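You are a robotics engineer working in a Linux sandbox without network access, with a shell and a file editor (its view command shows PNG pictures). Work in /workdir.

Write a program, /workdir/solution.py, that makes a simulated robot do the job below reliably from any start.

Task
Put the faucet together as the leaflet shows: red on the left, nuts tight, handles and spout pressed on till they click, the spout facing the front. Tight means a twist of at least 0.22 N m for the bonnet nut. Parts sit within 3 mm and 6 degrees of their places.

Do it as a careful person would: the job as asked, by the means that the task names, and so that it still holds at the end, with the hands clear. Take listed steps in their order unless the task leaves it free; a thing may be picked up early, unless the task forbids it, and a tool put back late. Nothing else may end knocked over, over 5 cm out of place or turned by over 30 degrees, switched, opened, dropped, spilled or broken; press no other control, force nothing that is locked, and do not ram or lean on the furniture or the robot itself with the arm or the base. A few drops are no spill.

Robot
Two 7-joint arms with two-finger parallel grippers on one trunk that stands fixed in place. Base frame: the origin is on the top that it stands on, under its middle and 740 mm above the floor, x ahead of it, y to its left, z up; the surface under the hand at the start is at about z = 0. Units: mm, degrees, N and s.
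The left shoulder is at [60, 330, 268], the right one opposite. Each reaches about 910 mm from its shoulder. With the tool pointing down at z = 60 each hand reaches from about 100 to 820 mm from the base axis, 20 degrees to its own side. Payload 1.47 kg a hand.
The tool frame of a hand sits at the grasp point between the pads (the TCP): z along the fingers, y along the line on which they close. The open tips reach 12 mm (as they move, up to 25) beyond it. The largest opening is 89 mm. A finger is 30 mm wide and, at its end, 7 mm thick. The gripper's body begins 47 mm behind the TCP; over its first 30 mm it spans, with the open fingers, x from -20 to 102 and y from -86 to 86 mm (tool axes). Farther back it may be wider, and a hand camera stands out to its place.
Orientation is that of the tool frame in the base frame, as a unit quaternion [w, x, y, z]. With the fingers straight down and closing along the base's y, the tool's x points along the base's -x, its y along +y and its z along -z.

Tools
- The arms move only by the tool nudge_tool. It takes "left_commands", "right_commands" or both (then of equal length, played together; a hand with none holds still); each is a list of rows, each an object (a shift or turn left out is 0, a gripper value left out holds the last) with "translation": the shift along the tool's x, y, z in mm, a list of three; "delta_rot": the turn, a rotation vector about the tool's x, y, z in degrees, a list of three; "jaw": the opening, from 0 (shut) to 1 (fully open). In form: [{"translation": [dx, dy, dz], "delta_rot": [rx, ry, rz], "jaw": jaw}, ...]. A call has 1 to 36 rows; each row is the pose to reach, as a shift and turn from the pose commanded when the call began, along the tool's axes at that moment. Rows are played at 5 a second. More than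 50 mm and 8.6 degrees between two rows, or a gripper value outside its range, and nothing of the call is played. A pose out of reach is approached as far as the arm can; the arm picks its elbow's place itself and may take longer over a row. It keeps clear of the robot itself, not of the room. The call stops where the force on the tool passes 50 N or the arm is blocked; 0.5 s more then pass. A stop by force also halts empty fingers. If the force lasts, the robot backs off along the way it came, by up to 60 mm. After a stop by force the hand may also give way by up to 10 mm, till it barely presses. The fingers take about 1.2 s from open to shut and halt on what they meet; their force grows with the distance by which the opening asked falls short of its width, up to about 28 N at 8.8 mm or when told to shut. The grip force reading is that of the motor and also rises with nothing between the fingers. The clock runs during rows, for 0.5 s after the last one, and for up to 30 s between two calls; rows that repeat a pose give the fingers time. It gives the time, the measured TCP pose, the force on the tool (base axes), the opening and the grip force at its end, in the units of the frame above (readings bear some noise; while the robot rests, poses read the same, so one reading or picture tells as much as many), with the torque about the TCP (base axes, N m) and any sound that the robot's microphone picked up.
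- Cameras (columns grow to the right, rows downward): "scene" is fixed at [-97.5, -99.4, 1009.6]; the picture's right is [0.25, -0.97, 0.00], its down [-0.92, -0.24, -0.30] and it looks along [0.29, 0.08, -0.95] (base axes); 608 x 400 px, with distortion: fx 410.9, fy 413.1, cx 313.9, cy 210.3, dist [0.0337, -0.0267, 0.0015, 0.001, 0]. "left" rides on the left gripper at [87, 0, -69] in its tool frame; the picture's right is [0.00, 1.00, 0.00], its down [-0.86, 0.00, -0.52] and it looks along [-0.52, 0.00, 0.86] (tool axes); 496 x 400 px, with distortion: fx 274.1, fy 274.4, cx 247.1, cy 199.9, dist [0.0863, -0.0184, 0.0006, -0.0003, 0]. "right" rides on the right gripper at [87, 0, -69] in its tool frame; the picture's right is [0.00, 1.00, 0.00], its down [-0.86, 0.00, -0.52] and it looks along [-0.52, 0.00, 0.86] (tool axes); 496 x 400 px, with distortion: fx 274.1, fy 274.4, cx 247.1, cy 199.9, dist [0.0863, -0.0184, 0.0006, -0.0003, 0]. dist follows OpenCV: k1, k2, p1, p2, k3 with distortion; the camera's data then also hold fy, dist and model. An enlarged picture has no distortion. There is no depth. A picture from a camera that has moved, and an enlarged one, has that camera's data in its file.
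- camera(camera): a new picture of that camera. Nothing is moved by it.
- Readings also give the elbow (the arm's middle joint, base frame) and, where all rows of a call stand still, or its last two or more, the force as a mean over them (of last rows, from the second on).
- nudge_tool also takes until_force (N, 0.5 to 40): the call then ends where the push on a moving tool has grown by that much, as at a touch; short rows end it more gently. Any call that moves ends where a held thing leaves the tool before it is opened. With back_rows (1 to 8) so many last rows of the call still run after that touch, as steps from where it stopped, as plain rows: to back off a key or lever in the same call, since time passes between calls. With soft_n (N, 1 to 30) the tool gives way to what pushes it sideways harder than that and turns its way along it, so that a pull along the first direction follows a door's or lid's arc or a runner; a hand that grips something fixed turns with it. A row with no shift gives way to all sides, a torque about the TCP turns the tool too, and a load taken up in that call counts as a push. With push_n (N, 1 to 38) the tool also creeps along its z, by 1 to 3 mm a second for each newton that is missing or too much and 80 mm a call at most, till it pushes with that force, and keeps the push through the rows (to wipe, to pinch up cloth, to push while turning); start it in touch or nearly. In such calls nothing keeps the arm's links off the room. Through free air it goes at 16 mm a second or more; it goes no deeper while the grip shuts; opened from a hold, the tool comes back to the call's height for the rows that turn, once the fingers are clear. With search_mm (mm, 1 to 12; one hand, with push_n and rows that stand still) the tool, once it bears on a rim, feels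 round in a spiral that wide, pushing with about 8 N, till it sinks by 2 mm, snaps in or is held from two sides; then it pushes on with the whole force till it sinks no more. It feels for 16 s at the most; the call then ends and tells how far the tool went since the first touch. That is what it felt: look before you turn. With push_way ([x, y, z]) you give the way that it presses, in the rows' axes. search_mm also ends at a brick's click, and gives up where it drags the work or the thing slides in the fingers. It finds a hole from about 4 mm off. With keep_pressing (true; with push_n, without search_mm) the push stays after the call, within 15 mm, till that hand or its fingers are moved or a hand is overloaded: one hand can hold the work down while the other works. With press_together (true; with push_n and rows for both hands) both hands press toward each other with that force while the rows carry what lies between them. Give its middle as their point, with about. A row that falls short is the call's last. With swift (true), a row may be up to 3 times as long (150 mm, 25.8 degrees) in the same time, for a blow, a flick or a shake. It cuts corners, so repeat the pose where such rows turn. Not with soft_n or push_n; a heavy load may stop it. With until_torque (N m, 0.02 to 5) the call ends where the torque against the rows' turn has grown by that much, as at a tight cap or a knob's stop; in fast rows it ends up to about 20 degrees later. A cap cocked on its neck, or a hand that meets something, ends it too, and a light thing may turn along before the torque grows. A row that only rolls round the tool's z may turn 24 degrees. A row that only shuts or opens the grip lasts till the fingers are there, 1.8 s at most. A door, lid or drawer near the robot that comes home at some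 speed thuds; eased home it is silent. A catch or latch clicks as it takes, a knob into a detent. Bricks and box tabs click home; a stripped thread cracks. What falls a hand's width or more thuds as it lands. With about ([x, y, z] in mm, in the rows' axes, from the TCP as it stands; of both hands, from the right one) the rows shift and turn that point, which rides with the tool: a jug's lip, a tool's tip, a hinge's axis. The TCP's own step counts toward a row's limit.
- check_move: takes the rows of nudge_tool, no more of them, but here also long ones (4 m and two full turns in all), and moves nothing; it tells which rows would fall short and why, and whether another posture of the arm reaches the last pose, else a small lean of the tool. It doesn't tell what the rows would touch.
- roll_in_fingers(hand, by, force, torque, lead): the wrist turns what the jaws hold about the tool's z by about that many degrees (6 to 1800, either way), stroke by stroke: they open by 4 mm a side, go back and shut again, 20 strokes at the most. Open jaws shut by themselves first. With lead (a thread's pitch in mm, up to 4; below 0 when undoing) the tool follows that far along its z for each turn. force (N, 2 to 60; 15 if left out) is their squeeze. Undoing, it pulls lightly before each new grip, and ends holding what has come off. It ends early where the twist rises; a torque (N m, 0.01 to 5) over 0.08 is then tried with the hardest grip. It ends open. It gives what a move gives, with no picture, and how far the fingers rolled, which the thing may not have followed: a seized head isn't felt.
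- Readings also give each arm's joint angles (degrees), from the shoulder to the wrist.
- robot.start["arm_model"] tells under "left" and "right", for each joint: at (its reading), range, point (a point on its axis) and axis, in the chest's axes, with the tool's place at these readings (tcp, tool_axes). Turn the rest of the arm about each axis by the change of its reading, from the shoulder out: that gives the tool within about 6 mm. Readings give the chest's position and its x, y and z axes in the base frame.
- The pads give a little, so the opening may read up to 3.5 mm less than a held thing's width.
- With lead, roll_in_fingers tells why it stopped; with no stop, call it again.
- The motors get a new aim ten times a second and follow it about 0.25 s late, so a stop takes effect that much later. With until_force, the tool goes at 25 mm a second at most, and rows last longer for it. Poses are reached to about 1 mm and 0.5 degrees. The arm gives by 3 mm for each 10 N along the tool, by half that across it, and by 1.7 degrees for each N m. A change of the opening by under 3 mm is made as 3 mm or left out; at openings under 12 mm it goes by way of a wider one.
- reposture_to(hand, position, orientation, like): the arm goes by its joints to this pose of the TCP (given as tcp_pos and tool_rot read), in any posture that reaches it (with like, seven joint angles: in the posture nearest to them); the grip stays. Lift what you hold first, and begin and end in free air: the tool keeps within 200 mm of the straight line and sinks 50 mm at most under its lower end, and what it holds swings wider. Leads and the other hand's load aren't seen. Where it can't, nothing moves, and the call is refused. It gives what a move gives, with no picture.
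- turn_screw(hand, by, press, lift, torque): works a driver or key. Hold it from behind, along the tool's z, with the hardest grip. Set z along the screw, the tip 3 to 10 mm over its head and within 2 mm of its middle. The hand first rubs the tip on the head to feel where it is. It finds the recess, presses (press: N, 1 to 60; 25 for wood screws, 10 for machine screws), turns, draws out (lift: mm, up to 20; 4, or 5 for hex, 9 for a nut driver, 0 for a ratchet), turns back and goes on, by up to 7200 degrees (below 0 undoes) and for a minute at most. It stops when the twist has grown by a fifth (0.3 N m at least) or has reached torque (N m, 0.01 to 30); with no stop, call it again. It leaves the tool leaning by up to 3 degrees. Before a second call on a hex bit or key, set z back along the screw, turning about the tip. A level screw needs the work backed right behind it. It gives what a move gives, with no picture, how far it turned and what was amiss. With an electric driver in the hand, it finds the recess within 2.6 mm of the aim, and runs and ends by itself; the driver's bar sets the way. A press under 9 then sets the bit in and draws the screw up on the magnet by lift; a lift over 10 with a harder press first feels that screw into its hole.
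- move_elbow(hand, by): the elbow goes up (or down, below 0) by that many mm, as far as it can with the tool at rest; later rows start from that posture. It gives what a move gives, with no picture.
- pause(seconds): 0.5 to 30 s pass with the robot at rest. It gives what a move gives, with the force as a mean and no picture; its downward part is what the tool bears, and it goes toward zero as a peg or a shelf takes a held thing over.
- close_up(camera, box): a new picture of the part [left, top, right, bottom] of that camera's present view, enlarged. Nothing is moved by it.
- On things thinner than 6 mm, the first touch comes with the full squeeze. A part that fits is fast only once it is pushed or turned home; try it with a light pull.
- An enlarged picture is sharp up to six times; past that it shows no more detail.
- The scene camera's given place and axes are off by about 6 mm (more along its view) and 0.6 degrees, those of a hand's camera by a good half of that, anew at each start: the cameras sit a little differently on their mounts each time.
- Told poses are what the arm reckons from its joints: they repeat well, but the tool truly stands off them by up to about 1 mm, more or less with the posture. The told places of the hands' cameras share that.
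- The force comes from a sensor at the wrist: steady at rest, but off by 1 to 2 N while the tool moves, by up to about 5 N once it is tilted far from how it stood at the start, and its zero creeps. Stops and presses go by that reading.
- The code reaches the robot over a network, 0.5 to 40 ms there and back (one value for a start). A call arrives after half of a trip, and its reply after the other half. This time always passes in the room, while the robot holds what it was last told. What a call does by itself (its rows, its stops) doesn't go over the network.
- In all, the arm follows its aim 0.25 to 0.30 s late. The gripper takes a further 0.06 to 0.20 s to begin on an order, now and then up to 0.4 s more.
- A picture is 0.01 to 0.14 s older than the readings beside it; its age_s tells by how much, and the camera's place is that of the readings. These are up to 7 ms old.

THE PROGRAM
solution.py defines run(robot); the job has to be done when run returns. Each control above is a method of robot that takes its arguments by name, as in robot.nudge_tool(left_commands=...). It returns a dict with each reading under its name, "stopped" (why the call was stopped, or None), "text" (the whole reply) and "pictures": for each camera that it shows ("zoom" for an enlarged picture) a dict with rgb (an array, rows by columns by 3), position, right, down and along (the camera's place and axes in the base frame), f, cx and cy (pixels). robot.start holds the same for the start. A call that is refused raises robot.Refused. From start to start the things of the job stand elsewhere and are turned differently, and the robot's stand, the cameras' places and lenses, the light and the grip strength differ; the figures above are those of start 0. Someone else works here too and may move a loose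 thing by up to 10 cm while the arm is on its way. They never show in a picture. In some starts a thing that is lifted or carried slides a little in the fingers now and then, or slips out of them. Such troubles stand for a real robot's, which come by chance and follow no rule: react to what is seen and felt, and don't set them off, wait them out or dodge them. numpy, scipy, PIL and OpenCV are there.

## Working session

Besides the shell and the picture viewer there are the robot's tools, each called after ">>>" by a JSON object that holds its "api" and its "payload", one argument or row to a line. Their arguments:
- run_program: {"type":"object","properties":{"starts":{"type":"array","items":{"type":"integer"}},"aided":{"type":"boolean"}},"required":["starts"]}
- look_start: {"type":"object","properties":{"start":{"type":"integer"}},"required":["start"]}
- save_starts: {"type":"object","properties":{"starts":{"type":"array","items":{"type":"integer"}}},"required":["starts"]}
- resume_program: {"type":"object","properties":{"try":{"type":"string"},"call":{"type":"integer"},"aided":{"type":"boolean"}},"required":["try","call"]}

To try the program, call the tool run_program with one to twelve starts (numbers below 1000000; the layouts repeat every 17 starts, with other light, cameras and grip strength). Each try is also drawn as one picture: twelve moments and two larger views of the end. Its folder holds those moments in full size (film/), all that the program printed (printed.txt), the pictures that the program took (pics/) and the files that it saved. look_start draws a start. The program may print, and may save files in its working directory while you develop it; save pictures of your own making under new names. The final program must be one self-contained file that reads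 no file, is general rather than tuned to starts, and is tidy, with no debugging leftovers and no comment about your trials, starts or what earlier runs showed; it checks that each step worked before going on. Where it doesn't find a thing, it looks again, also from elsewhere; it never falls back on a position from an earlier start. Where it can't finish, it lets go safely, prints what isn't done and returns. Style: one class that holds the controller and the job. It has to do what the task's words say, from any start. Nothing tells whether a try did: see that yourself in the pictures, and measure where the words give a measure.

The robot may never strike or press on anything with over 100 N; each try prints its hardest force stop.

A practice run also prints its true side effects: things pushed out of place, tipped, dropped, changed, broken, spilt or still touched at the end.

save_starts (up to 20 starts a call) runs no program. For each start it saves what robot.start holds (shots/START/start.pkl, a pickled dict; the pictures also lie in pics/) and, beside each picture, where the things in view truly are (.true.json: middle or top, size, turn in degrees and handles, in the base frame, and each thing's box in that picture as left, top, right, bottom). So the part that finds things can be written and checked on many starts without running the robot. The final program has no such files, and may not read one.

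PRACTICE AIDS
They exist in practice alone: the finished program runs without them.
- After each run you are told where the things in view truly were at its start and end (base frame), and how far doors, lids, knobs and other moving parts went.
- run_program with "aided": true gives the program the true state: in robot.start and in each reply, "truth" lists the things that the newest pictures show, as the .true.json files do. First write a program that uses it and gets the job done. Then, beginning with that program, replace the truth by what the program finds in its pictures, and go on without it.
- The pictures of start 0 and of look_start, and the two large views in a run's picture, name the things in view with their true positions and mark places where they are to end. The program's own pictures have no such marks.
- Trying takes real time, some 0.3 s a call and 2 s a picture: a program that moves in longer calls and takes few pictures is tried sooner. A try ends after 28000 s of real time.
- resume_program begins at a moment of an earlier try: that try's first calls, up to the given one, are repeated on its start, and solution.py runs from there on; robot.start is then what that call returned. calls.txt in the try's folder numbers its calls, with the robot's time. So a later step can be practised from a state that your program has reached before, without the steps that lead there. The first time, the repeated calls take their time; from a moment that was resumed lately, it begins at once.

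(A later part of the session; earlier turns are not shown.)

```bash
cd /workdir && cat src/a_head.py src/b_move.py
```

```text
"""Puts the faucet together in the order of its leaflet.

Every thing is a small model of cones and boxes. The same model serves to find
the thing in the hand cameras' pictures, to choose a grasp and to keep clear of
it. Poses are 4 x 4 matrices in the base frame; units are mm, degrees and N.
"""
from contextlib import suppress
from itertools import islice, product
from types import SimpleNamespace as Record

import cv2
import numpy as np
from numpy.linalg import inv, norm
from scipy.optimize import least_squares
from scipy.spatial.transform import Rotation


# ---------------------------------------------------------------- geometry

def shift(x=0.0, y=0.0, z=0.0):
    pose = np.eye(4)
    pose[:3, 3] = x, y, z
    return pose


def turn(x=0.0, y=0.0, z=0.0):
    """The pose that turns by this rotation vector."""
    pose = np.eye(4)
    pose[:3, :3] = cv2.Rodrigues(np.radians([x, y, z]))[0]
    return pose


def about(frame, move):
    """The same move, made in the axes of a frame and about its origin."""
    return frame @ move @ inv(frame)


def turn_of(pose):
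    return Rotation.from_matrix(pose[:3, :3]).as_rotvec(degrees=True)


def place_of(pose):
    return pose[:3, 3]


def carry(pose, points):
    return np.asarray(points, float) @ pose[:3, :3].T + pose[:3, 3]


def unit(vectors):
    return vectors / np.maximum(norm(vectors, axis=-1, keepdims=True), 1e-9)


def wrap(angle, period=360.0):
    return (angle + period / 2) % period - period / 2


def bearing(vector):
    return np.degrees(np.arctan2(vector[1], vector[0]))


def angle_between(a, b):
    return np.degrees(np.arctan2(norm(np.cross(a, b)), np.dot(a, b)))


def upright(pose):
    return angle_between(UP, pose[:3, 2]) < 12


def lean_of(tool):
    return np.degrees(np.arccos(np.clip(-tool[2, 2], -1, 1)))


def span(low, high, step):
    """Evenly spread values from low to high, at most a step apart."""
    return np.linspace(low, high, int(np.ceil(abs(high - low) / step - 1e-9)) + 1)


def grid(xs=(0,), ys=(0,), zs=(0,)):
    return np.stack(np.meshgrid(xs, ys, zs), -1).reshape(-1, 3).astype(float)


def square(half, step):
    return grid(span(-half, half, step), span(-half, half, step))


def circle(radius, z, x=0.0, y=0.0, step=1.5):
    """Points on a level circle, and its tangents there."""
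    angles = np.linspace(0, 2 * np.pi, max(8, int(2 * np.pi * radius / step)), endpoint=False)
    cos, sin = np.cos(angles), np.sin(angles)
    return np.c_[x + radius * cos, y + radius * sin, z + 0 * cos], np.c_[-sin, cos, 0 * cos]


def stroke(*corners, step=8.0):
    """Points on the straight lines through these corners, and their directions."""
    corners = np.array(corners, float)
    pieces = [(a + span(0, 1, step / norm(b - a))[1:-1, None] * (b - a), unit(b - a))
              for a, b in zip(corners, corners[1:])]
    return np.vstack([p for p, _ in pieces]), np.vstack([0 * p + way for p, way in pieces])


def rectangle(x, y, z):
    return stroke((x, y, z), (-x, y, z), (-x, -y, z), (x, -y, z), (x, y, z))


def lathe(*steps, frame=np.eye(4)):
    """Cones along a frame's z, from steps of (from z, to z, from radius, to radius, colour)."""
    return [(carry(frame, (0, 0, z0)), carry(frame, (0, 0, z1)), r0, r1, colour)
            for z0, z1, r0, r1, colour in steps]


def box(xs, ys, zs, frame=np.eye(4)):
    ends = np.array([xs, ys, zs], float)
    return frame @ shift(*ends.mean(1)), abs(ends[:, 1] - ends[:, 0]) / 2


def box_skin(pose, half, step):
    points = grid(*(span(-h, h, step) for h in half))
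    return carry(pose, points[(abs(points) > half - 1e-6).any(1)])


def make_shape(cones=(), boxes=(), edges=(), marks=(), snug=0, **facts):
    """A model: its solids, its crisp edges, and marks (colour, points) beside those of its cones."""
    marks, pieces, spine = list(marks), [box_skin(*each, 25) for each in boxes], [np.zeros((0, 7))]
    for a, b, r0, r1, colour in cones:
        axis, length = unit(b - a), norm(b - a)
        side = unit(np.cross(axis, (0.36, 0.48, 0.8)))
        ring = circle(1, 0, step=0.5)[0] @ np.array([side, np.cross(axis, side), axis])
        pieces.append(np.vstack([a + t * (b - a) + (r0 + t * (r1 - r0)) * ring for t in span(0, 1, 10 / length)]))
        if colour:
            marks += [(colour, a + t * (b - a) + (r0 + t * (r1 - r0)) * ring) for t in (0.3, 0.7)]
        if abs(r1 - r0) < 0.1 * length:
            spine += [np.r_[a + t * (b - a), axis, r0 + t * (r1 - r0)]
                      for t in span(0, 1, 1.5 / length)[1:-1]]
    edges = list(edges) or [(np.zeros((0, 3)), np.zeros((0, 3)))]
    skin = np.vstack(pieces)
    middle = (skin.min(0) + skin.max(0)) / 2
    return Record(
        cones=np.array([np.r_[a, unit(b - a), norm(b - a), r0, r1] for a, b, r0, r1, _ in cones]),
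        boxes=[(inv(pose), half) for pose, half in boxes], spine=np.vstack(spine), skin=skin, pieces=pieces,
        edge_points=np.vstack([p for p, _ in edges]), edge_ways=np.vstack([w for _, w in edges]),
        marks={c: np.vstack([p for colour, p in marks if colour == c]) for c, _ in marks},
        middle=middle, radius=norm(skin - middle, axis=1).max(), snug=snug, **facts)


def distance(shape, pose, points):
    """How far points lie outside a model at this pose; below 0 inside it."""
    points = carry(inv(pose), points)
    nearest = np.full(points.shape[:-1], np.inf)
    if len(shape.cones):
        start, axis = shape.cones[:, :3], shape.cones[:, 3:6]
        length, r0, r1 = shape.cones[:, 6:].T
        along = points @ axis.T - (start * axis).sum(1)
        squared = (points ** 2).sum(-1)[..., None] - 2 * points @ start.T + (start ** 2).sum(1)
        out = np.sqrt(np.maximum(squared - along ** 2, 0)) - r0 - (r1 - r0) * np.clip(along / length, 0, 1)
        past = np.maximum(-along, along - length)
        nearest = np.where((out > 0) & (past > 0), np.hypot(out, past), np.maximum(out, past)).min(-1)
    for into, half in shape.boxes:
        over = abs(carry(into, points)) - half
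        nearest = np.minimum(nearest, norm(np.maximum(over, 0), axis=-1) + np.minimum(over.max(-1), 0))
    return nearest


# ---------------------------------------------------------------- the robot

HANDS = ("left", "right")
SIDE = {"left": 1, "right": -1}
UP = np.array([0.0, 0.0, 1.0])
DOWN = turn(y=180)
CAMERA_IN_TOOL = np.array([87.0, 0.0, -69.0])
FULL_OPENING = 89.0


def tip_reach(opening):
    """How far the finger tips stand beyond the TCP: they swing on links."""
    return np.sqrt(54.7 ** 2 - (opening / 2 - 9.5) ** 2) - 29.9


def finger_boxes(opening):
    face, tip = opening / 2, tip_reach(opening)
    pieces = [(15, 0, 7, 0, 40), (8, 7, 13.5, 7, 45), (14, 0, 17, 40, 54),
              (8, 17, 31, 44, 68), (8, 31, min(49, 86 - face), 56, 82)]
    return [box((-x, x), (side * (face + y0), side * (face + y1)), (tip - z1, tip - z0))
            for x, y0, y1, z0, z1 in pieces for side in (1, -1)]


HAND_BODY = np.vstack([box_skin(*each, 13) for each in (
    box((-23, 23), (-53, 53), (-130, -47)), box((-40, 40), (-53, 53), (-290, -130)),
    box((-58, -30), (-30, 30), (-124, -80)), box((72, 113), (-16, 16), (-103, -64)),
    box((30, 85), (-8, 8), (-130, -88)))])
PALM = box((-23, 23), (-53, 53), (-130, -47))
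STANDS = make_shape(
    [cone for y in (330, -330) for cone in lathe(
        (0, 20, 67, 67, None), (20, 190, 50, 50, None), (190, 340, 85, 85, None), frame=shift(60, y))]
    + lathe((0, 130, 58, 58, None), (130, 900, 30, 30, None)),
    [box((0, 80), (-30, 30), (50, 130))])

# Where a hand looks at the bench: x, y toward its own side, lean of the tool.
STATIONS = [(400, 0, 18), (400, 280, 18), (190, 180, 0), (330, 540, 10), (520, 330, 30), (110, 520, 0)]
# Views of the faucet body for a camera's calibration: yaw, shift along the tool's x and y, height.
CALIBRATION_VIEWS = [(-50, 0, 60, 330), (-110, 0, 0, 195), (-20, 30, -40, 195), (20, -30, 40, 195),
                     (110, 0, 0, 195), (50, 0, -60, 330)]
LENS_DOUBT = np.array([4, 4, 4, 0.6, 0.6, 0.6, 0.015])
# How far a fit may shift and turn a thing that stands, that leans in a hole, and that has fallen.
STANDING, LEANING, FALLEN = np.array([[5, 5, 0, 0, 0, 5], [0.2, 0.2, 0.1, 3, 3, 6], [5, 5, 3, 6, 6, 6]])


# ---------------------------------------------------------------- the things
# A part's frame is at its foot, z up as it is to be fitted. Facts of a part:
#   period   it looks the same after this turn; 0 for a round part
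#   hole     (radius, z) of a spot that is dark while it stands free
#   key      (colour, z) of the piece by which it is noticed when it has fallen
#   rests    the tilts at which it may then lie; side: its tilt when it lies on its side
#   grip     (x, z of the finger tips, width) of the upright grasp
#   holds    (point, direction, width) of the pieces by which a fallen one is taken
#   entry    its foot starts this far over its seat when it is put on

def cartridge_shape(colour):
    return make_shape(
        lathe((0, 1.4, 7.8, 9.05, None), (1.4, 24, 9.05, 9.05, None), (24, 26.7, 11.85, 11.85, colour),
              (26.7, 40, 5.4, 5.4, colour), (40, 55.5, 5.05, 5.05, "brass"), (55.5, 56.7, 5, 4, None)),
        edges=[circle(9.2, 5.1), circle(9.2, 7.8), circle(11.9, 24), circle(11.85, 26.7, step=1),
               circle(4, 56.7, step=0.7)],
        marks=[(colour, circle(9, 26.7, step=3)[0]), ("brass", circle(2, 56.7)[0])],
        period=0, key=(colour, 28), rests=[0, 60, 83, 105], side=83, grip=(0, 29, 10.8), entry=23.5, snug=20.5,
        holds=[((0, 0, z), UP, width) for z, width in ((14, 18.1), (36, 10.8), (46, 10.1))])


def handle_shape(colour):
    arms = [cone for yaw in (0, 90, 180, 270) for cone in lathe(
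        (12, 19.5, 3.85, 3.85, "white"), (19.5, 22, 3.85, 5.4, "white"), (22, 26.1, 5.4, 5.4, "white"),
        (26.1, 27.8, 5.4, 2.5, None), frame=shift(z=24) @ turn(z=yaw) @ turn(y=90))]
    return make_shape(
        lathe((0, 16, 10.45, 10.45, None), (16, 29, 10.45, 12, None), (29, 31.1, 12, 10, None)) + arms,
        edges=[circle(10, 31.1, step=1), circle(12, 29.1), circle(10.45, 6.9)],
        marks=[(colour, circle(5, 31.3)[0]), (colour, circle(10.45, 5, step=3)[0])],
        period=90, key=("white", 24), rests=[0, 58, 174], side=58, grip=(0, 14, 55.6), entry=16,
        holds=[((0, 0, 24), UP, 55.6)])


def spout_line(angle):
    """The middle of the spout's tube at this angle along its bend."""
    return carry(shift(41.5, 0, 106.5) @ turn(y=angle), (-41.5, 0, 0))


NUT = make_shape(
    lathe((0, 13, 17.1, 17.1, "brass"), (13, 14, 17.1, 16, None)),
    edges=[circle(6.1, 14, step=0.5), circle(16, 14, step=3), circle(17.1, 0.5, step=3)],
    marks=[("brass", circle(9, 14, step=4)[0]), ("brass", circle(14, 14, step=4)[0])],
    period=0, hole=(3.5, 14), key=("brass", 8), rests=range(0, 181, 30), side=90, grip=(0, 3, 34), entry=36,
    holds=[((0, 0, 7), UP, 34)])
BELL = make_shape(
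    lathe((0, 1.5, 24, 24, None), (1.5, 5, 24, 21.5, None), (5, 28, 21.5, 21, None),
          (28, 34, 21, 16.5, None), (34, 37, 16.5, 7, None)),
    edges=[circle(6.72, 37, step=0.5), circle(20.35, 29.5, step=3), circle(24.1, 0.2, step=5)],
    marks=[("plain", circle(11, 36, step=4)[0]), ("plain", circle(15, 34.6, step=4)[0])],
    period=0, hole=(4, 37), key=("odd", 20), rests=[0, 96, 165, 180], side=96, grip=(0, 16, 41.6), entry=58,
    holds=[((0, 0, 17), UP, 42)])
COLLAR = make_shape(
    lathe((0, 1.5, 19.5, 19.5, None), (1.5, 4, 19.5, 17.5, None), (4, 23.7, 17.5, 17, None)),
    edges=[circle(14.1, 23.7), circle(17, 23.7), circle(19.5, 0.1, step=3), circle(14.1, 0, step=3)],
    period=0, hole=(10, 23.7), key=("odd", 12), rests=[0, 96, 180], side=96, grip=(0, 14.5, 34.4), entry=24,
    holds=[((0, 0, 14), UP, 34.6)])
STEM = lathe((0, 1.8, 6.8, 8, None), (1.8, 6.2, 8, 8, "brass"), (6.2, 14.2, 8, 8, None), (14.2, 23, 8, 8, "brass"),
             (23, 26, 17, 17, None), (26, 33.5, 17, 9, None), (33.5, 106.5, 8.8, 8.8, None))
STEM_EDGES = [circle(8.05, z, step=1) for z in (6.2, 8.2, 12.2, 14.2)] + [circle(17, 23), circle(17, 26), circle(9, 33.5)]
NOZZLE = shift(*spout_line(168)) @ turn(y=168)
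SPOUT = make_shape(
    STEM + [(spout_line(a), spout_line(a + 12), 8.8, 8.8, None) for a in range(0, 168, 12)]
    + lathe((-1.2, 13, 10.3, 10.3, None), frame=NOZZLE), stem=make_shape(STEM, edges=STEM_EDGES),
    edges=STEM_EDGES + [(carry(NOZZLE, points), ways @ NOZZLE[:3, :3].T)
                        for points, ways in (circle(10.3, -1.2, step=1), circle(10.3, 13, step=1))],
    period=360, key=("brass", 11), rests=range(55, 110, 10), side=90, grip=(41.5, 130, 17.6), entry=24,
    holds=[((0, 0, z), UP, 17.6) for z in (95, 80, 65, 50)]
    + [(spout_line(a), carry(turn(y=a), UP), 17.6) for a in (15, 40, 65, 90)])
ROD = make_shape(
    lathe((0, 104, 2.95, 2.95, None), (104, 116.3, 7, 7, None), (116.3, 119.2, 7, 4, "odd")),
    edges=[circle(r, z, step=0.5) for r, z in ((2.95, 0), (7, 104.2), (7, 116.3), (4, 119.2))],
    period=0, key=("white", 112), rests=range(58, 112, 10), side=88, grip=(0, 100, 14), entry=24,
    holds=[((0, 0, 112), UP, 14), ((0, 0, 80), UP, 6)])

HOT, COLD, SOCKET, GUIDE = (0, 50.8), (0, -50.8), (-7, 0), (23, 0)
BORES = [(HOT, 9.5, 13), (COLD, 9.5, 13), (SOCKET, 8.65, 13.4), (GUIDE, 3.7, 7)]
DOTS = {"red": (-40.7, 50.8, 30), "blue": (-40.7, -50.8, 30)}
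BODY = make_shape(
    [cone for at, _, outer in BORES for cone in lathe((44, 66, outer, outer, None), frame=shift(*at))],
    [box((-49, 49), (-109, 109), (0, 30)), box((-31, 31), (-81, 81), (30, 44)), box((-12, 12), (-130, 130), (0, 6))],
    edges=[circle(bore, 66, *at, step=1) for at, bore, _ in BORES]
    + [circle(6, z, x, y, step=1) for x, y, z in DOTS.values()],
    marks=[("brass", circle(11.3, 68, *at, step=5)[0]) for at in (HOT, COLD, SOCKET)]
    + [(colour, circle(3, z, x, y)[0]) for colour, (x, y, z) in DOTS.items()],
    sets_off=("red", "blue", "brass"))

SPOUT_IN_BLOCK, ROD_IN_BLOCK = shift(40, 35, 5) @ turn(z=-90), shift(-70, -30, 6)
SPARE_HOLES = [(5, -30), (75, -30)]
BLOCK = make_shape(
    boxes=[box((-100, 100), (-60, 60), (0, 28))],
    edges=[rectangle(100, 60, 28)] + [circle(9.5, 28, *at, step=3) for at in SPARE_HOLES],
    marks=[("wood", rectangle(94, 54, 28)[0])] + [("dark", circle(4, 28, *at)[0]) for at in SPARE_HOLES],
    sets_off=("red", "blue", "brass"))

SHEET = turn(y=-57)
SHEET_RIM = [(180, 210, 0), (0, 210, 0), (0, -210, 0), (180, -210, 0)]
LEAFLET = make_shape(
    boxes=[box((0, 320), (-212, 212), (-150, 0), frame=SHEET)],
    marks=[(colour, carry(SHEET, stroke(*[(x + by, y - by * np.sign(y), 1) for x, y, _ in SHEET_RIM])[0]))
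           for colour, by in (("white", 4), ("white", 12), ("white", 50), ("mat", -4), ("mat", -12))])

# The leaflet's steps: name, model, seat on the faucet body.
STEPS = [
    ("hot cartridge", cartridge_shape("red"), shift(*HOT, 44.5)),
    ("cold cartridge", cartridge_shape("blue"), shift(*COLD, 44.5)),
    ("hot bonnet nut", NUT, shift(*HOT, 66)),
    ("cold bonnet nut", NUT, shift(*COLD, 66)),
    ("hot trim bell", BELL, shift(*HOT, 44)),
    ("cold trim bell", BELL, shift(*COLD, 44)),
    ("spout collar", COLLAR, shift(*SOCKET, 44)),
    ("hot handle", handle_shape("red"), shift(*HOT, 86)),
    ("cold handle", handle_shape("blue"), shift(*COLD, 86)),
    ("spout", SPOUT, shift(*SOCKET, 46) @ turn(z=180)),
    ("lift rod", ROD, shift(*GUIDE, 44)),
]
PITCH, THREAD = 1.5, 5.0  # the bonnet nut's way down: for each turn, and in all
TIGHT = 0.32  # N m, well over the least twist that the task asks for
PROBES = np.vstack([circle(radius, 0, step=1.4)[0] for radius in (1, 2, 3)])


class FaucetJob:
    """The controller and the job. A step that fails raises RuntimeError and is tried anew."""

    def __init__(self, robot):
        self.robot = robot
        self.state = dict(robot.start)
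        self.hand = None
        self.held = None
        self.unloaded = np.zeros(3)
        self.aim = {hand: self.tool(hand) for hand in HANDS}
        self.lens = {hand: np.zeros(7) for hand in HANDS}
        self.mount = {hand: inv(self.aim[hand]) @ self.told_pose(robot.start["pictures"][hand])
                      for hand in HANDS}
        self.body_seen_by = {}
        self.hand_skins = {}
        self.stands = Record(name="robot", shape=STANDS, pose=np.eye(4))
        self.body = Record(name="faucet body", shape=BODY, pose=None)
        self.leaflet = Record(name="leaflet", shape=LEAFLET, pose=None)
        self.block = Record(name="drilled block", shape=BLOCK, pose=None)
        self.parts = [Record(name=name, shape=shape, seat=seat, stand=None, pose=None, near=np.array([350, 0, 0]),
                             placed=False, turned=0, clicked=False, done=False) for name, shape, seat in STEPS]
        self.spout, self.rod = self.parts[-2:]
        self.spout.stand, self.rod.stand = SPOUT_IN_BLOCK, ROD_IN_BLOCK

    def things(self, but=()):
        """Everything whose place is known and that is not in the hand."""
        left_out = list(but) + ([self.held.part] if self.held else [])
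        return [thing for thing in [self.stands, self.body, self.leaflet, self.block] + self.parts
                if thing.pose is not None and not any(thing is other for other in left_out)]

    # ------------------------------------------------------------ the arms

    def tool(self, hand=None):
        hand = hand or self.hand
        w, x, y, z = self.state[hand + "_tool_rot"]
        pose = shift(*self.state[hand + "_tcp_pos"])
        pose[:3, :3] = Rotation.from_quat([x, y, z, w]).as_matrix()
        return pose

    def opening(self):
        return self.state[self.hand + "_opening"]

    def force(self):
        return np.array(self.state[self.hand + "_force"])

    def chain(self, hand, angles):
        """The tool's pose and the joints' points and axes at these joint angles."""
        model, chest = self.robot.start["arm_model"][hand], self.robot.start["chest position"]
        pose, points, axes = shift(*chest), [], []
        for point, axis, angle in zip(model["point"], np.array(model["axis"]), angles - model["at"]):
            points.append(carry(pose, point))
            axes.append(pose[:3, :3] @ axis)
            joint = turn(*axis * angle)
            joint[:3, 3] = point - carry(joint, point)
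            pose = pose @ joint
        tool = shift(*model["tcp"])
        tool[:3, :3] = np.transpose(model["tool_axes"])
        return pose @ tool, np.array(points), np.array(axes)

    def shoulder(self, hand):
        return np.add(self.robot.start["arm_model"][hand]["point"][0], self.robot.start["chest position"])

    def polar(self, hand, pose):
        """A tool pose as bearing and distance from the shoulder, height, lean (two values) and yaw."""
        out, along = place_of(pose) - self.shoulder(hand), pose[:3, 2]
        lean = unit(np.cross(-UP, along)) * angle_between(-UP, along)
        yaw = bearing((turn(*-lean) @ pose @ DOWN)[:3, 0])
        return np.array([bearing(out), norm(out[:2]), pose[2, 3], lean[0], lean[1], yaw])

    def from_polar(self, hand, values):
        angle, out, z, lean_x, lean_y, yaw = values
        x, y, _ = self.shoulder(hand) + carry(turn(z=angle), (out, 0, 0))
        return shift(x, y, z) @ turn(lean_x, lean_y) @ turn(z=yaw) @ DOWN

    def posture(self, hand, pose):
        """Joint angles for a pose with the elbow up, the joints' points, and what is left to go."""
        angle, *_, yaw = self.polar(hand, pose)
        angles = np.array([-SIDE[hand] * angle, 0, 0, 110, 0, 70, wrap(SIDE[hand] * (yaw - angle) + 180)])
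        for _ in range(25):
            tool, points, axes = self.chain(hand, angles)
            miss = np.r_[place_of(pose) - place_of(tool), 5 * turn_of(pose @ inv(tool))]
            if norm(miss) < 0.5:
                break
            rates = np.c_[np.radians(np.cross(axes, place_of(tool) - points)), 5 * axes]
            rates[2] = 0
            change = rates @ np.linalg.solve(rates.T @ rates + 0.05 * np.eye(6), miss)
            angles = angles + change * min(1, 25 / abs(change).max())
        angles[6] = wrap(angles[6])
        return angles, points, norm(miss)

    def reaches(self, hand, pose, twist=160):
        """Whether the arm takes this pose with room in its joints and its wrist clear of things."""
        angles, points, miss = self.posture(hand, pose)
        if miss > 1 or not (38 < angles[3] < 176 and abs(angles[4]) < 110 and 12 < angles[5] < 165
                            and abs(angles[1]) < 105 and abs(angles[6]) < twist):
            return False
        return self.clearance(points[5:], self.things(but=[self.stands]), 90) >= 90

    def hand_skin(self, opening):
        """Points on the fingers at this opening."""
        key = round(opening)
        if key not in self.hand_skins:
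            self.hand_skins[key] = np.vstack([box_skin(*each, 6) for each in finger_boxes(key)])
        return self.hand_skins[key]

    @staticmethod
    def clearance(points, things, most=30.0):
        """The least distance from points to things, as far as it is under a limit."""
        for thing in things:
            middle = carry(thing.pose, thing.shape.middle)
            near = points[norm(points - middle, axis=1) < thing.shape.radius + max(most, 0)]
            if len(near):
                most = min(most, distance(thing.shape, thing.pose, near).min())
        return most

    def room(self, pose, opening, things):
        """The room round the hand at this pose. Its body needs more than the fingers do."""
        fingers, body = carry(pose, self.hand_skin(opening)), carry(pose, HAND_BODY)
        if fingers[:, 2].min() < 1.2 or body[:, 2].min() < 8:
            return -1.0
        return min(self.clearance(fingers, things), self.clearance(body, things, 35) - 5)

    def play(self, poses, opening=None, **options):
        """Takes the working hand through these poses. Tells the last reply."""
        hand = self.hand
        while poses:
            back = inv(self.aim[hand])
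            count = next((k for k, pose in enumerate(poses[:36]) if norm(turn_of(back @ pose)) > 170), 36)
            batch, poses = poses[:count], poses[count:]
            rows = self.rows(batch)
            if opening is not None:
                rows[0]["jaw"] = min(opening / FULL_OPENING, 1.0)
            reply = self.robot.nudge_tool(**{hand + "_commands": rows}, **options)
            self.state.update(reply)
            reply["short"] = bool(reply["stopped"]) or "out of reach" in reply["text"]
            if reply["short"]:
                self.aim[hand] = self.tool()
                break
            self.aim[hand] = batch[-1]
        return reply

    def rows(self, poses):
        steps = [inv(self.aim[self.hand]) @ pose for pose in poses]
        return [{"translation": place_of(step).tolist(), "delta_rot": turn_of(step).tolist()} for step in steps]

    @staticmethod
    def straight(start, goal, step):
        way, spin = place_of(goal) - place_of(start), turn_of(inv(start) @ goal)
        count = int(max(1, np.ceil(norm(way) / step), np.ceil(norm(spin) / 8)))
        return [shift(*way * t) @ start @ turn(*spin * t) for t in np.linspace(0, 1, count + 1)[1:]]

    def line(self, goal, step=20.0, **options):
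        return self.play(self.straight(self.aim[self.hand], goal, step), **options)

    def glide(self, poses, **options):
        """A move through free air. Where the tool comes to rest tells what the arm is aiming at."""
        reply = self.play(poses + poses[-1:], **options)
        if reply["short"]:
            raise RuntimeError("a move ended early: " + (reply["stopped"] or "out of reach"))
        off = inv(self.aim[self.hand]) @ self.tool()
        share = 1.0 if norm(place_of(off)) > 1.8 or norm(turn_of(off)) > 0.9 else 0.35
        self.aim[self.hand] = self.aim[self.hand] @ shift(*share * place_of(off)) @ turn(*share * turn_of(off))

    def go(self, goal, step=20.0, **options):
        self.glide(self.straight(self.aim[self.hand], goal, step), **options)

    def jaws(self, opening):
        rows = [{"jaw": min(opening / FULL_OPENING, 1.0)}]
        self.state.update(self.robot.nudge_tool(**{self.hand + "_commands": rows}))

    def route(self, start, goal, opening, load=None, twist=None):
        """Poses up, round the shoulder and down, clear of all things; None if there are none.

        The wrist turns the way that keeps it inside its range. A load is points in the tool's frame.
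        """
        hand, things = self.hand, self.things()
        a, b = self.polar(hand, start), self.polar(hand, goal)
        twist_a, twist_b = (self.posture(hand, pose)[0][6] for pose in (start, goal))
        twist = self.state[hand + "_joint angles"][6] if twist is None else twist
        spin = SIDE[hand] * (twist_b - twist - wrap(twist_a - twist)) + b[0] - a[0]
        b[5] = a[5] + spin + wrap(b[5] - a[5] - spin)
        points = np.vstack([self.hand_skin(opening)[::3], HAND_BODY] + ([] if load is None else [load]))
        ends = min(self.clearance(carry(pose, points), [self.stands]) for pose in (start, goal))
        others = [thing for thing in things if thing is not self.stands]

        def clear(pose):
            moved = carry(pose, points)
            return (moved[:, 2].min() > 70 and self.clearance(moved, others, 18) >= 18
                    and self.clearance(moved, [self.stands]) >= min(ends - 8, 8))

        change = abs(b - a)
        length = np.hypot(np.radians(change[0]) * max(a[1], b[1]), norm(change[1:3]))
        count = int(max(length / (40 if load is None else 25), (norm(change[3:5]) + change[5]) / 8)) + 1
        for height in np.arange(min(a[2], b[2]), 460, 20):
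            top_a, top_b = (np.r_[end[:2], max(end[2], height), end[3:]] for end in (a, b))
            over = [self.from_polar(hand, top_a + t * (top_b - top_a)) for t in np.linspace(0, 1, count + 1)]
            if all(clear(pose) for pose in over):
                return (self.straight(start, over[0], 30) + over[1:] + self.straight(over[-1], goal, 30))
        return None

    def allowed(self, poses):
        """Whether the robot itself finds these poses in reach and clear of its own links."""
        some = poses[::-1][::len(poses) // 36 + 1][::-1]
        return "every row is in reach" in self.robot.check_move(**{self.hand + "_commands": self.rows(some)})["text"]

    def way_to(self, goal, opening=None):
        load = carry(self.held.pose, self.held.part.shape.skin) if self.held else None
        return self.route(self.aim[self.hand], goal, max(self.opening(), opening or 0), load)

    def can_travel(self, goal):
        poses = self.reaches(self.hand, goal) and self.way_to(goal, FULL_OPENING)
        return bool(poses) and self.allowed(poses)

    def travel(self, goal, opening=None):
        poses = self.way_to(goal, opening)
        if poses is None:
            raise RuntimeError("there is no clear way for the hand")
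        self.glide(poses, opening=opening)
        self.raise_elbow()

    def raise_elbow(self):
        """Long moves let the elbow drift to a side, where the shoulder runs out of range: brings it back on top."""
        hand, tool = self.hand, self.aim[self.hand]
        if abs(self.state[hand + "_joint angles"][2]) < 28:
            return
        if self.held is None and self.clearance(carry(tool, np.vstack([HAND_BODY, 25 * UP])), self.things(), 70) >= 70 \
                and tool[2, 3] > 190:
            orientation = np.roll(Rotation.from_matrix(tool[:3, :3]).as_quat(), 1).tolist()
            with suppress(self.robot.Refused):
                self.state.update(self.robot.reposture_to(hand=hand, position=place_of(tool).tolist(),
                                                          orientation=orientation,
                                                          like=self.posture(hand, tool)[0].tolist()))
                return
        self.state.update(self.robot.move_elbow(hand=hand, by=150))

    def park(self):
        side = SIDE[self.hand]
        self.travel(self.from_polar(self.hand, (75 * side, 440, 340, 0, 0, 180 + 45 * side)), FULL_OPENING)

    def use(self, hand):
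        """Makes this the working hand; the other one gets out of its way."""
        if self.hand not in (hand, None):
            self.park()
        self.hand = hand
        self.body.pose = self.body_seen_by.get(hand, self.body.pose)
```

```bash
cd /workdir && cat src/c_see.py src/d_find.py
```

```text
    # ------------------------------------------------------------ pictures

    @staticmethod
    def told_pose(picture):
        pose = shift(*picture["position"])
        axes = np.transpose([picture["right"], picture["down"], picture["along"]])
        pose[:3, :3] = Rotation.from_matrix(axes).as_matrix()
        return pose

    def shoot(self, points=None, margin=0.0):
        """An undistorted picture from the working hand: of these points, or of all that it sees."""
        hand, first = self.hand, self.robot.start["pictures"][self.hand]
        size = np.array(first["rgb"].shape[1::-1], float)
        middle, half = size / 2, size / 2
        if points is not None:
            whole = Record(hand=hand, pose=self.tool() @ self.mount[hand], f=first["f"],
                           centre=np.array([first["cx"], first["cy"]]))
            pixels, depth = self.project(whole, np.reshape(points, (-1, 3)))
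            reach = np.ptp(pixels, axis=0) / 2 + margin * first["f"] / depth.mean()
            half = size * np.clip((reach / size).max(), 1 / 12, 1 / 2)
            middle = np.clip((pixels.min(0) + pixels.max(0)) / 2, half, size - half)
        corners = [int(round(value)) for value in np.r_[middle - half, middle + half]]
        picture = self.robot.close_up(camera=hand, box=corners)["pictures"]["zoom"]
        return Record(hand=hand, pose=self.told_pose(picture), f=picture["f"],
                      centre=np.array([picture["cx"], picture["cy"]]), rgb=np.asarray(picture["rgb"], np.uint8),
                      tool=self.tool(), opening=self.opening(), layers={})

    def eye(self, shot):
        """Where the camera truly was, by its calibration."""
        lens = self.lens[shot.hand]
        return shot.pose @ shift(*lens[:3]) @ turn(*lens[3:6])

    def project(self, shot, points):
        local = carry(inv(self.eye(shot)), points)
        depth = np.maximum(local[..., 2], 1.0)
        return local[..., :2] / depth[..., None] * shot.f * (1 + self.lens[shot.hand][6]) + shot.centre, depth

    def point_at(self, shot, pixels, z):
        """Where the rays through pixels meet a height."""
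        flat = (np.asarray(pixels, float) - shot.centre) / (shot.f * (1 + self.lens[shot.hand][6]))
        eye = self.eye(shot)
        rays = np.concatenate([flat, np.ones_like(flat[..., :1])], -1) @ eye[:3, :3].T
        return place_of(eye) + rays * (z - eye[2, 3]) / np.minimum(rays[..., 2:], -1e-3)

    def layer(self, shot, name):
        """A picture made from a shot: a colour's mask, or by a number the grain at that blur."""
        if name not in shot.layers:
            if isinstance(name, str):
                shot.layers.update(self.colours(shot.rgb))
            else:
                shot.layers[name] = self.grain(shot.rgb, name)
        return shot.layers[name]

    @staticmethod
    def colours(rgb):
        """Masks of the colours that matter. The green mat tells the picture's cast and brightness."""
        smooth = cv2.GaussianBlur(rgb.astype(np.float32), (0, 0), 0.7)
        greenest = smooth[smooth[..., 1] > 1.05 * smooth[..., ::2].max(2) + 2]
        cast = np.sqrt(greenest[:, 2].mean() / greenest[:, 0].mean() / 1.05) if len(greenest) > 10000 else 1
        red, green, _ = cv2.split(even := smooth * np.float32([cast, 1, 1 / cast]) / 255)
        hue, strength, light = cv2.split(cv2.cvtColor(even, cv2.COLOR_RGB2HSV))
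        green = (hue > 90) & (hue < 180) & ((strength > 0.14) | (green - red > 0.04))
        level = np.median(light[green]) if green.mean() > 0.05 else 0.4
        dark = light < 0.45 * level
        yellow = (hue > 22) & (hue < 68)
        masks = {"red": ((hue < 12) | (hue > 335)) & (strength > np.interp(light, (0.2, 0.8), (0.4, 0.15))),
                 "blue": (hue > 205) & (hue < 245) & (strength > np.interp(light, (0.2, 0.8), (0.4, 0.2))),
                 "brass": yellow & (hue > 33) & (strength > np.interp(light, (0.45, 0.95), (0.55, 0.3))),
                 "wood": yellow & (strength > 0.12) & (strength < 0.5) & (light > level),
                 "white": (strength < 0.22) & (light > 0.9 * level) & ~green}
        masks = {name: mask & (light > 0.1) for name, mask in masks.items()}
        masks.update(mat=green & ~dark, odd=~green | dark, plain=~green & (strength < 0.4), dark=light < 0.7 * level)
        return {"smooth": smooth, **{name: mask.astype(np.float32) for name, mask in masks.items()}}

    @staticmethod
    def grain(rgb, blur):
        """Which way the edges run at each pixel, as the cosine and sine of twice their normal's angle."""
        smooth = cv2.GaussianBlur(np.sqrt(rgb.astype(np.float32) + 8), (0, 0), blur)
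        dx, dy = (cv2.Sobel(smooth, -1, *way, scale=blur / 8) for way in ((1, 0), (0, 1)))
        xx, yy, xy = ((a * b).sum(2) for a, b in ((dx, dx), (dy, dy), (dx, dy)))
        return np.dstack([xx - yy, 2 * xy]) / (xx + yy + 0.05)[..., None]

    @staticmethod
    def sample(picture, pixels):
        """A picture's values at rows of pixels; 0 outside it."""
        return cv2.remap(picture, np.clip(pixels, -9, 9999).astype(np.float32), None, cv2.INTER_LINEAR)

    # ------------------------------------------------------------ models in pictures

    def in_sight(self, shot, shape, pose, points, screens):
        """Which points of a model are hidden neither by itself, by other things nor by the fingers."""
        if not hasattr(shot, "fingers"):
            shot.fingers = Record(shape=make_shape(boxes=finger_boxes(shot.opening)[:6] + [PALM]), pose=shot.tool)
        points = carry(pose, points)
        rays = place_of(self.eye(shot)) - points
        steps = np.minimum(np.geomspace(3, 220, 32) - 2.3, norm(rays, axis=1)[:, None])
        trail = points[:, None] + unit(rays)[:, None] * steps[..., None]
        hidden = np.zeros(trail.shape[:2], bool)
        for thing, skin in [(Record(shape=shape, pose=pose), -0.25), (shot.fingers, 0.5)] + [(s, -0.25) for s in screens]:
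            near = norm(trail - carry(thing.pose, thing.shape.middle), axis=2) < thing.shape.radius
            hidden[near] |= distance(thing.shape, thing.pose, trail[near]) < skin
        return ~hidden.any(1)

    def outline(self, shot, shape, pose, screens):
        """The model's points that lie on an edge in this shot, and the edges' normals in the picture."""
        middle, axis, radius = shape.spine[:, :3], shape.spine[:, 3:6], shape.spine[:, 6:]
        across = np.cross(axis, carry(inv(pose), place_of(self.eye(shot))) - middle)
        lean = np.minimum(radius / np.maximum(norm(across, axis=1, keepdims=True), 1e-6), 1)
        side, front = unit(across) * np.sqrt(1 - lean ** 2), np.cross(unit(across), axis) * lean
        points = np.vstack([shape.edge_points, middle + radius * (front + side), middle + radius * (front - side)])
        ways = np.vstack([shape.edge_ways, axis, axis])
        pixels, depth = self.project(shot, carry(pose, points))
        runs = self.project(shot, carry(pose, points + 0.1 * ways))[0] - pixels
        keep = self.in_sight(shot, shape, pose, points, screens) & (norm(runs, axis=1) * depth > 0.025 * shot.f)
        return points[keep], unit(runs[keep])[:, ::-1] * (1, -1)

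    def likeness(self, shot, shape, pose, offsets, blur, screens=(), open_hole=False):
        """How well the model agrees with a shot in edges and colours, from 0 to 1, at each offset.

        An offset is a shift, or a shift and a small turn about the model's middle.
        """
        def values(name, points):
            moved = carry(pose, points) + offsets[:, None, :3]
            if offsets.shape[1] > 3:
                moved += np.cross(np.radians(offsets[:, None, 3:]), (points - shape.middle) @ pose[:3, :3].T)
            return self.sample(self.layer(shot, name), self.project(shot, moved)[0])

        scores, shares = [], []
        points, normals = self.outline(shot, shape, pose, screens)
        if len(points):
            scale = shot.f / self.project(shot, carry(pose, shape.middle))[1]
            doubled = np.c_[normals[:, 0] ** 2 - normals[:, 1] ** 2, 2 * normals[:, 0] * normals[:, 1]]
            found = values(max(1, int(round(blur * scale))), points)
            scores.append((found * doubled).sum((1, 2)) / max(len(points), 20))
        marks = dict(shape.marks)
        if open_hole and hasattr(shape, "hole"):
            marks["dark"] = circle(*shape.hole, step=3)[0]
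        for colour, points in marks.items():
            points = points[self.in_sight(shot, shape, pose, points, screens)]
            if len(points) > 3:
                shares.append(values(colour, points).mean(1))
        if shares:
            scores.append((np.mean(shares, 0) + np.min(shares, 0)) / 2)
        if not scores:
            return np.zeros(len(offsets))
        return np.prod(np.maximum(scores, 0), 0) ** (1 / len(scores))

    def search(self, shots, shape, poses, offsets, blur, **options):
        """The best of these poses, each moved by each offset: (likeness, pose)."""
        best = (-1.0, None)
        for pose in poses:
            scores = np.mean([self.likeness(shot, shape, pose, offsets, blur, **options) for shot in shots], 0)
            if scores.max() > best[0]:
                best = (scores.max(), shift(*offsets[scores.argmax()]) @ pose)
        return best

    def polish(self, shots, shape, pose, screens):
        """Climbs to the likeliest pose nearby with ever finer samples, past stray edges that would hold a fit."""
        dice, spread = np.random.default_rng(0), 9 * np.eye(6)
        for blur in (1.6, 1.3, 1.0, 0.8, 0.6, 0.5, 0.4):
            samples = dice.multivariate_normal(np.zeros(6), spread, 900)
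            moves = samples * np.repeat([1, np.degrees(1.5 / shape.radius)], 3)
            scores = np.mean([self.likeness(shot, shape, pose, moves, blur, screens) for shot in shots], 0)
            best = scores.argsort()[-40:]
            move, middle = moves[best].mean(0), carry(pose, shape.middle)
            pose = shift(*middle + move[:3]) @ turn(*move[3:]) @ shift(*-middle) @ pose
            spread = samples[best].T @ samples[best] / len(best)
        return pose

    def match(self, shot, shape, pose, reach, screens):
        """Pairs the outline with the picture's edges within a reach: (points, pixels, normals)."""
        points, normals = self.outline(shot, shape, pose, screens)
        pixels, depth = self.project(shot, carry(pose, points))
        if not len(points):
            return points, pixels, normals
        reach = max(2.0, np.ceil(reach * shot.f / depth.mean()))
        steps = span(-reach - 1, reach + 1, 0.5)
        across = self.sample(self.layer(shot, "smooth"), pixels[:, None] + steps[:, None] * normals[:, None])
        rise, steps = norm(across[:, 2:] - across[:, :-2], axis=2), steps[2:-2]
        before, here, after = rise[:, :-2], rise[:, 1:-1], rise[:, 2:]
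        peaks = np.where((here >= before) & (here > after) & (here > 4), np.sqrt(here), 0)
        at = np.arange(len(points)), (peaks * np.exp(-0.7 * (steps / reach) ** 2)).argmax(1)
        offset = steps[at[1]] + 0.25 * (before - after)[at] / np.minimum((before - 2 * here + after)[at], -1e-3)
        inside = ((pixels > reach + 2) & (pixels < np.array(shot.rgb.shape[1::-1]) - reach - 3)).all(1)
        keep = inside & (peaks[at] > 0)
        return points[keep], (pixels + offset[:, None] * normals)[keep], normals[keep]

    def misfit(self, shots, pairs, pose, slack):
        """Distances in pixels between outline and edges, scaled so that stray ones count little."""
        off = np.concatenate([((self.project(shot, carry(pose, points))[0] - pixels) * normals).sum(1)
                              for shot, (points, pixels, normals) in zip(shots, pairs)])
        return 0.7 * slack * np.sign(off) * np.sqrt(np.log1p((off / slack) ** 2))

    def fit(self, shots, shape, pose, doubt, frame=None, screens=(), reaches=(2.0, 1.0, 0.5)):
        """Fits the model's outline to the edges. Doubt: how far it may shift and turn in a frame."""
        frame = shift(*place_of(pose)) if frame is None else frame
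        local = inv(frame) @ pose

        def moved(x):
            return frame @ shift(*(x * doubt)[:3]) @ turn(*(x * doubt)[3:]) @ local

        x = np.zeros(6)
        for reach in reaches:
            pairs = [self.match(shot, shape, moved(x), reach, screens) for shot in shots]
            x = least_squares(lambda x: np.r_[self.misfit(shots, pairs, moved(x), 1.2 * reach), x], x, max_nfev=12).x
        return moved(x)

    # ------------------------------------------------------------ finding things

    @staticmethod
    def view_of(point, away, yaw, lean):
        """The tool pose from which the camera has a point well in its picture."""
        sight = CAMERA_IN_TOOL + away * carry(turn(y=-18), UP)
        return shift(*point) @ turn(z=yaw) @ turn(y=lean) @ DOWN @ shift(*-sight)

    def look_from(self, x, y, lean):
        point = np.array([x, y * SIDE[self.hand], 0])
        self.travel(self.view_of(point, 490, 180 + 0.4 * bearing(point - self.shoulder(self.hand)), lean), FULL_OPENING)

    def blobs(self, shot, mask, z, least, most):
        """Places at a height of the patches over the bench whose area lies between two limits."""
        _, _, facts, middles = cv2.connectedComponentsWithStats(mask.astype(np.uint8))
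        points = self.point_at(shot, middles[1:], z)
        areas = facts[1:, cv2.CC_STAT_AREA] * (self.project(shot, points)[1] / shot.f) ** 2
        return points[(areas > least) & (areas < most) & (abs(points[:, 0] - 350) < 380) & (abs(points[:, 1]) < 800)]

    def unexplained(self, shot, colour):
        """A colour's mask over the bench, less the fingers and the pieces of known things that may show it."""
        mask = np.zeros(shot.rgb.shape[:2], np.float32)
        bench = cv2.findNonZero(cv2.erode(self.layer(shot, "mat"), np.ones((9, 9))))
        if bench is not None:
            mask = cv2.fillConvexPoly(mask, cv2.convexHull(bench), 1) * self.layer(shot, colour)
        pieces = [carry(shot.tool, box_skin(pose, half + 2, 20)) for pose, half in finger_boxes(shot.opening)]
        for thing in self.things():
            first = len(thing.shape.boxes) if colour in getattr(thing.shape, "sets_off", ()) else 0
            pieces += [carry(thing.pose, piece) for piece in thing.shape.pieces[first:]]
        for piece in pieces:
            pixels, depth = self.project(shot, piece)
            if (depth > 25).sum() > 2:
                hull = cv2.convexHull(np.round(pixels[depth > 25]).astype(np.int32))
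                cv2.polylines(cv2.fillConvexPoly(mask, hull, 0), [hull], True, 0, 5)
        return cv2.morphologyEx(mask, cv2.MORPH_OPEN, np.ones((3, 3)))

    def spots(self, shots, colour, heights, size, least):
        """Free places over the bench at which the shots show a patch of a colour, the plainest first."""
        points = grid(span(-30, 730, 4), span(-800, 800, 4), heights).reshape(401, -1, 3)
        votes, views = 0, 0
        for shot in shots:
            mask, pixels = self.unexplained(shot, colour), self.project(shot, points)[0]
            votes += self.sample(cv2.GaussianBlur(mask, (0, 0), size * shot.f / shot.pose[2, 3]), pixels)
            views += self.sample(np.ones_like(mask), pixels)
        votes = votes / np.maximum(views, min(len(shots), 3))
        points, votes, found = points[votes > least], votes[votes > least], []
        for thing in self.things():
            votes[distance(thing.shape, thing.pose, points) < 4] = 0
        while votes.any():
            found.append(points[votes.argmax()])
            votes[norm((points - found[-1])[:, :2], axis=1) < 30] = 0
        return found

    def find_body(self):
        """Finds the faucet body by its red and blue dots."""
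        for station in STATIONS:
            self.look_from(*station)
            shot = self.shoot()
            dots = product(*(self.blobs(shot, self.layer(shot, colour), z, 30, 250) for colour, (_, _, z) in DOTS.items()))
            poses = [shift(*red) @ turn(z=bearing(red - blue) - 90) @ inv(shift(*DOTS["red"]))
                     for red, blue in dots if abs(norm(red - blue) - 2 * HOT[1]) < 8]
            score, pose = self.search([shot], BODY, poses, square(3, 1), 1.0)
            if score > 0.5:
                return pose
        raise RuntimeError("the faucet body is not in sight")

    def calibrate(self):
        """Fits the working hand's camera, and the body's place for that hand, to views from all round."""
        hand, rough, shots, pairs = self.hand, self.find_body(), [], []
        self.body.pose = rough
        ahead = 180 + bearing(place_of(rough) - self.shoulder(hand))
        for yaw, x, y, z in CALIBRATION_VIEWS:
            self.travel(shift(*place_of(rough)) @ turn(z=ahead + yaw) @ shift(x, y, z) @ DOWN)
            shot = self.shoot(carry(rough, BODY.edge_points), 14)
            seen = self.search([shot], BODY, [rough], square(14, 1), 1.0)[1]
            shots.append(shot)
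            pairs.append(self.match(shot, BODY, self.fit([shot], BODY, seen, np.array([5, 5, 8, 1, 1, 2])), 0.5, ()))

        def body(x):
            self.lens[hand] = x[:7] * LENS_DOUBT
            return rough @ shift(x[7], x[8]) @ turn(z=x[9])

        x = np.zeros(10)
        for slack in (40.0, 2.0, 0.6):
            x = least_squares(lambda x: np.r_[self.misfit(shots, pairs, body(x), slack), x[:7]], x).x
            pairs = [self.match(shot, BODY, body(x), 0.5, ()) for shot in shots]
        if self.search(shots, BODY, [body(x)], grid(), 0.3)[0] < 0.6:
            raise RuntimeError("the views of the faucet body don't agree")
        self.body.pose = self.body_seen_by[hand] = body(x)

    def find_leaflet(self):
        """The leaflet stands behind the faucet body, where the hands must keep clear of it."""
        x, y, _ = place_of(self.body.pose)
        shots = []
        for aside in (-120, 120):
            self.look_from(x + 170, y * SIDE[self.hand] + aside, 36)
            shots.append(self.shoot())
        poses = [shift(x + 200, y) @ turn(z=yaw) for yaw in range(-24, 25, 4)]
        pose = self.search(shots, LEAFLET, poses, grid(span(-130, 200, 8), span(-350, 350, 20)), 1.0)[1]
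        poses = [pose @ turn(z=yaw) for yaw in range(-4, 5)]
        self.leaflet.pose = self.search(shots, LEAFLET, poses, grid(span(-12, 12, 2), span(-30, 30, 3)), 1.0)[1]

    def find_block(self, shot):
        wood = cv2.morphologyEx(self.layer(shot, "wood"), cv2.MORPH_OPEN, np.ones((5, 5)))
        for x, y, _ in self.blobs(shot, cv2.morphologyEx(wood, cv2.MORPH_CLOSE, np.ones((25, 25))), 28, 14000, 40000):
            poses = [shift(x, y) @ turn(z=yaw) for yaw in range(0, 360, 3)]
            pose = self.fit([shot], BLOCK, self.search([shot], BLOCK, poses, square(30, 3), 3.0)[1], STANDING)
            score, pose = self.search([shot], BLOCK, [pose, pose @ turn(z=180)], grid(), 1.0)
            if score > 0.65:
                self.block.pose = pose

    def missing(self):
        return [part for part in self.parts if part.pose is None]

    def locate(self, shots, part, pose, reach=0.0, doubt=STANDING):
        """Searches round a pose for a part and fits it there: (likeness, pose)."""
        screens = self.things(but=[part, self.stands])
        yaws = {0: [0], 90: range(-45, 45, 9), 360: range(-8, 9, 4)}[part.shape.period] if reach else [0]
        options = {"screens": screens, "open_hole": not part.placed and upright(pose)}
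        poses = [shift(*place_of(pose)) @ turn(z=yaw) @ shift(*-place_of(pose)) @ pose for yaw in yaws]
        pose = self.search(shots, part.shape, poses, square(reach, 1.5), 1.0, **options)[1]
        doubt = doubt * (1, 1, 1, 1, 1, bool(part.shape.period) or not upright(pose))
        pose = self.fit(shots, part.shape, pose, doubt, screens=screens)
        return self.search(shots, part.shape, [pose], grid(), 0.5, **options)

    def is_free(self, part, pose):
        """Whether a part could be at this pose without lying inside something else."""
        cones = part.shape.cones
        cores = carry(pose, cones[:, :3] + cones[:, 3:6] * cones[:, 6:7] / 2)
        return self.clearance(cores, self.things(but=[part]), 0) > -2

    def identify(self, spot):
        """Takes a close look at a spot and notes the missing part that stands there."""
        shot = self.shoot(spot, 55)
        kinds = {id(part.shape): part for part in sorted(self.parts[-3::-1], key=lambda part: part.pose is None)}
        score, pose, part = max((self.locate([shot], part, shift(*spot[:2]), 24) + (part,) for part in kinds.values()),
                                key=lambda found: found[0])
        if score > 0.66 and part.pose is None and self.is_free(part, pose):
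            part.pose = pose

    def lean_in_hole(self, shots, part, pose):
        """Fits a part that leans in a hole, given its upright pose there: (likeness, pose)."""
        hole, screens = pose @ shift(z=11), self.things(but=[part, self.stands])
        yaws = grid(zs=span(-12, 12, 1.5) if part.shape.period else (0,))
        most = 2 if part.shape.period else 4
        for leans, blur in ((square(most, 1), 1.2), (yaws, 1.0), (square(0.8, 0.4), 0.5)):
            poses = [about(hole, turn(*lean)) @ pose for lean in leans]
            pose = self.search(shots, part.shape, poses, square(0.5, 0.5), blur, screens=screens)[1]
        pose = self.fit(shots, part.shape, pose, LEANING, hole, screens, (1.0, 0.5))
        return self.search(shots, part.shape, [pose], grid(), 0.5, screens=screens)

    def find_in_block(self, part, shot):
        pose = self.block.pose @ part.stand
        if self.frames(shot, carry(pose, part.shape.skin)):
            score, pose = self.lean_in_hole([self.shoot(carry(pose, part.shape.skin), 15)], part, pose)
            part.pose = pose if score > 0.5 else None

    def frames(self, shot, points):
        """Whether all these points lie inside a shot."""
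        pixels = self.project(shot, points)[0]
        return (pixels > 0).all() and (pixels < shot.rgb.shape[1::-1]).all()

    def glance(self):
        """A wide shot. It forgets loose things that have left their places, and notes those that stand in it."""
        shot = self.shoot()
        for thing in [self.block] + [part for part in self.parts if not part.placed]:
            if thing.pose is not None:
                pixels = self.project(shot, carry(thing.pose, thing.shape.skin[None]))[0]
                if self.sample(self.layer(shot, "mat"), pixels).mean() > 0.93:
                    thing.pose = None
        if self.missing():
            self.find_block(shot)
        for part in (self.spout, self.rod):
            if part.pose is None and self.block.pose is not None:
                self.find_in_block(part, shot)
        for spot in self.spots([shot], "odd", [20], 8, 0.3)[:14]:
            if any(part.pose is None for part in self.parts[:-2]) and self.frames(shot, spot + square(25, 50)):
                self.identify(spot)
        return shot

    def circle_round(self, point, away, yaws=(-75, 0, 75)):
        """Takes a hand to views of a point from several sides, and yields at each."""
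        def views(hand, yaw):
            ahead = 180 + bearing(point - self.shoulder(hand))
            poses = (self.view_of(point, away, ahead + share * yaw, lean)
                     for share, lean in product((1, 0.6), (-5, 12, -22, 30, 45)))
            return (pose for pose in poses
                    if self.room(pose, FULL_OPENING, self.things()) > 25 and self.reaches(hand, pose))

        self.use(max(HANDS, key=lambda hand: (sum(next(views(hand, yaw), None) is not None for yaw in yaws),
                                              hand == self.hand)))
        for yaw in yaws:
            for view in islice(filter(self.can_travel, views(self.hand, yaw)), 1):
                self.travel(view, FULL_OPENING)
                yield

    def fallen_pose(self, shots, part, spot):
        """The likeliest pose of a fallen part whose key piece is near a spot: (likeness, pose)."""
        shape, (colour, key_z) = part.shape, part.shape.key
        core, screens = getattr(shape, "stem", shape), self.things(but=[part, self.stands])
        reach = 14 if shape.radius < 45 else 6
        offsets = grid(span(-reach, reach, 3), span(-reach, reach, 3), span(-10, 10, 3))
        found = []
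        for tilt, spin in product(shape.rests, range(0, 90, 15) if shape.period == 90 else [0]):
            yaws = range(0, 360, 15 if shape.radius < 45 else 8) if tilt % 180 else [0]
            lying = turn(y=tilt) @ turn(z=spin) @ shift(z=-key_z)
            z = max(spot[2], 10 - carry(lying, core.skin)[:, 2].min())
            poses = [shift(spot[0], spot[1], z) @ turn(z=yaw) @ lying for yaw in yaws]
            found.append(self.search(shots, core, poses, offsets, 1.5))
        best = (0.0, None)
        for _, pose in sorted(found, key=lambda each: -each[0])[:3]:
            if core is not shape:
                pose = self.polish(shots, core, pose, screens)
                rolls = sorted((pose @ turn(z=roll) for roll in range(0, 360, 4)), key=lambda each: -each[2, 0])
                pose = self.search(shots, shape, rolls[:52], offsets / 3, 1.5)[1]
            pose = self.polish(shots, shape, pose, screens)
            best = max(best, self.locate(shots, part, pose, doubt=FALLEN), key=lambda each: each[0])
            if best[0] > 0.62:
                break
        return best

    def find_fallen(self, shots):
        """Looks from three sides at the places where the wide shots hint at a missing part."""
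        for part in self.missing()[::-1]:
            shape = part.shape
            small = shape.radius < 45
            for spot in self.spots(shots, shape.key[0], span(8, 72, 8), 7 if small else 3, 0.25)[:3]:
                close = [self.shoot(spot, shape.radius * (1 if small else 1.7) + 20) for _ in self.circle_round(spot, 330)]
                score, pose = self.fallen_pose(close, part, spot) if len(close) > 1 else (0, None)
                if score > 0.42 and self.is_free(part, pose):
                    part.pose = pose
                    break

    def look_round(self, stations):
        shots = []
        for station in stations:
            self.look_from(*station)
            shots.append(self.glance())
        return shots

    def seek(self, part):
        """Finds a part again: first round the place where it was, then all over the bench."""
        part.pose = None
        shots = []
        for _ in self.circle_round(part.near * (1, 1, 0), 420):
            shots.append(self.glance())
            if part.pose is not None:
                return
        self.find_fallen(shots)
        for hand in sorted(HANDS, key=lambda hand: hand != self.hand):
            if part.pose is None:
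                self.use(hand)
                self.find_fallen(self.look_round(STATIONS))
        if part.pose is None:
            raise RuntimeError("it is not in sight")

    def survey(self):
        """Calibrates both cameras and looks over the bench."""
        for hand in HANDS:
            self.hand = hand
            self.go(shift(z=max(0, 360 - self.tool()[2, 3])) @ self.tool(), 40)
        shots = []
        for hand in HANDS:
            self.use(hand)
            self.calibrate()
            if self.leaflet.pose is None:
                self.find_leaflet()
            shots += self.look_round(STATIONS[:4])
        self.find_fallen(shots)
```

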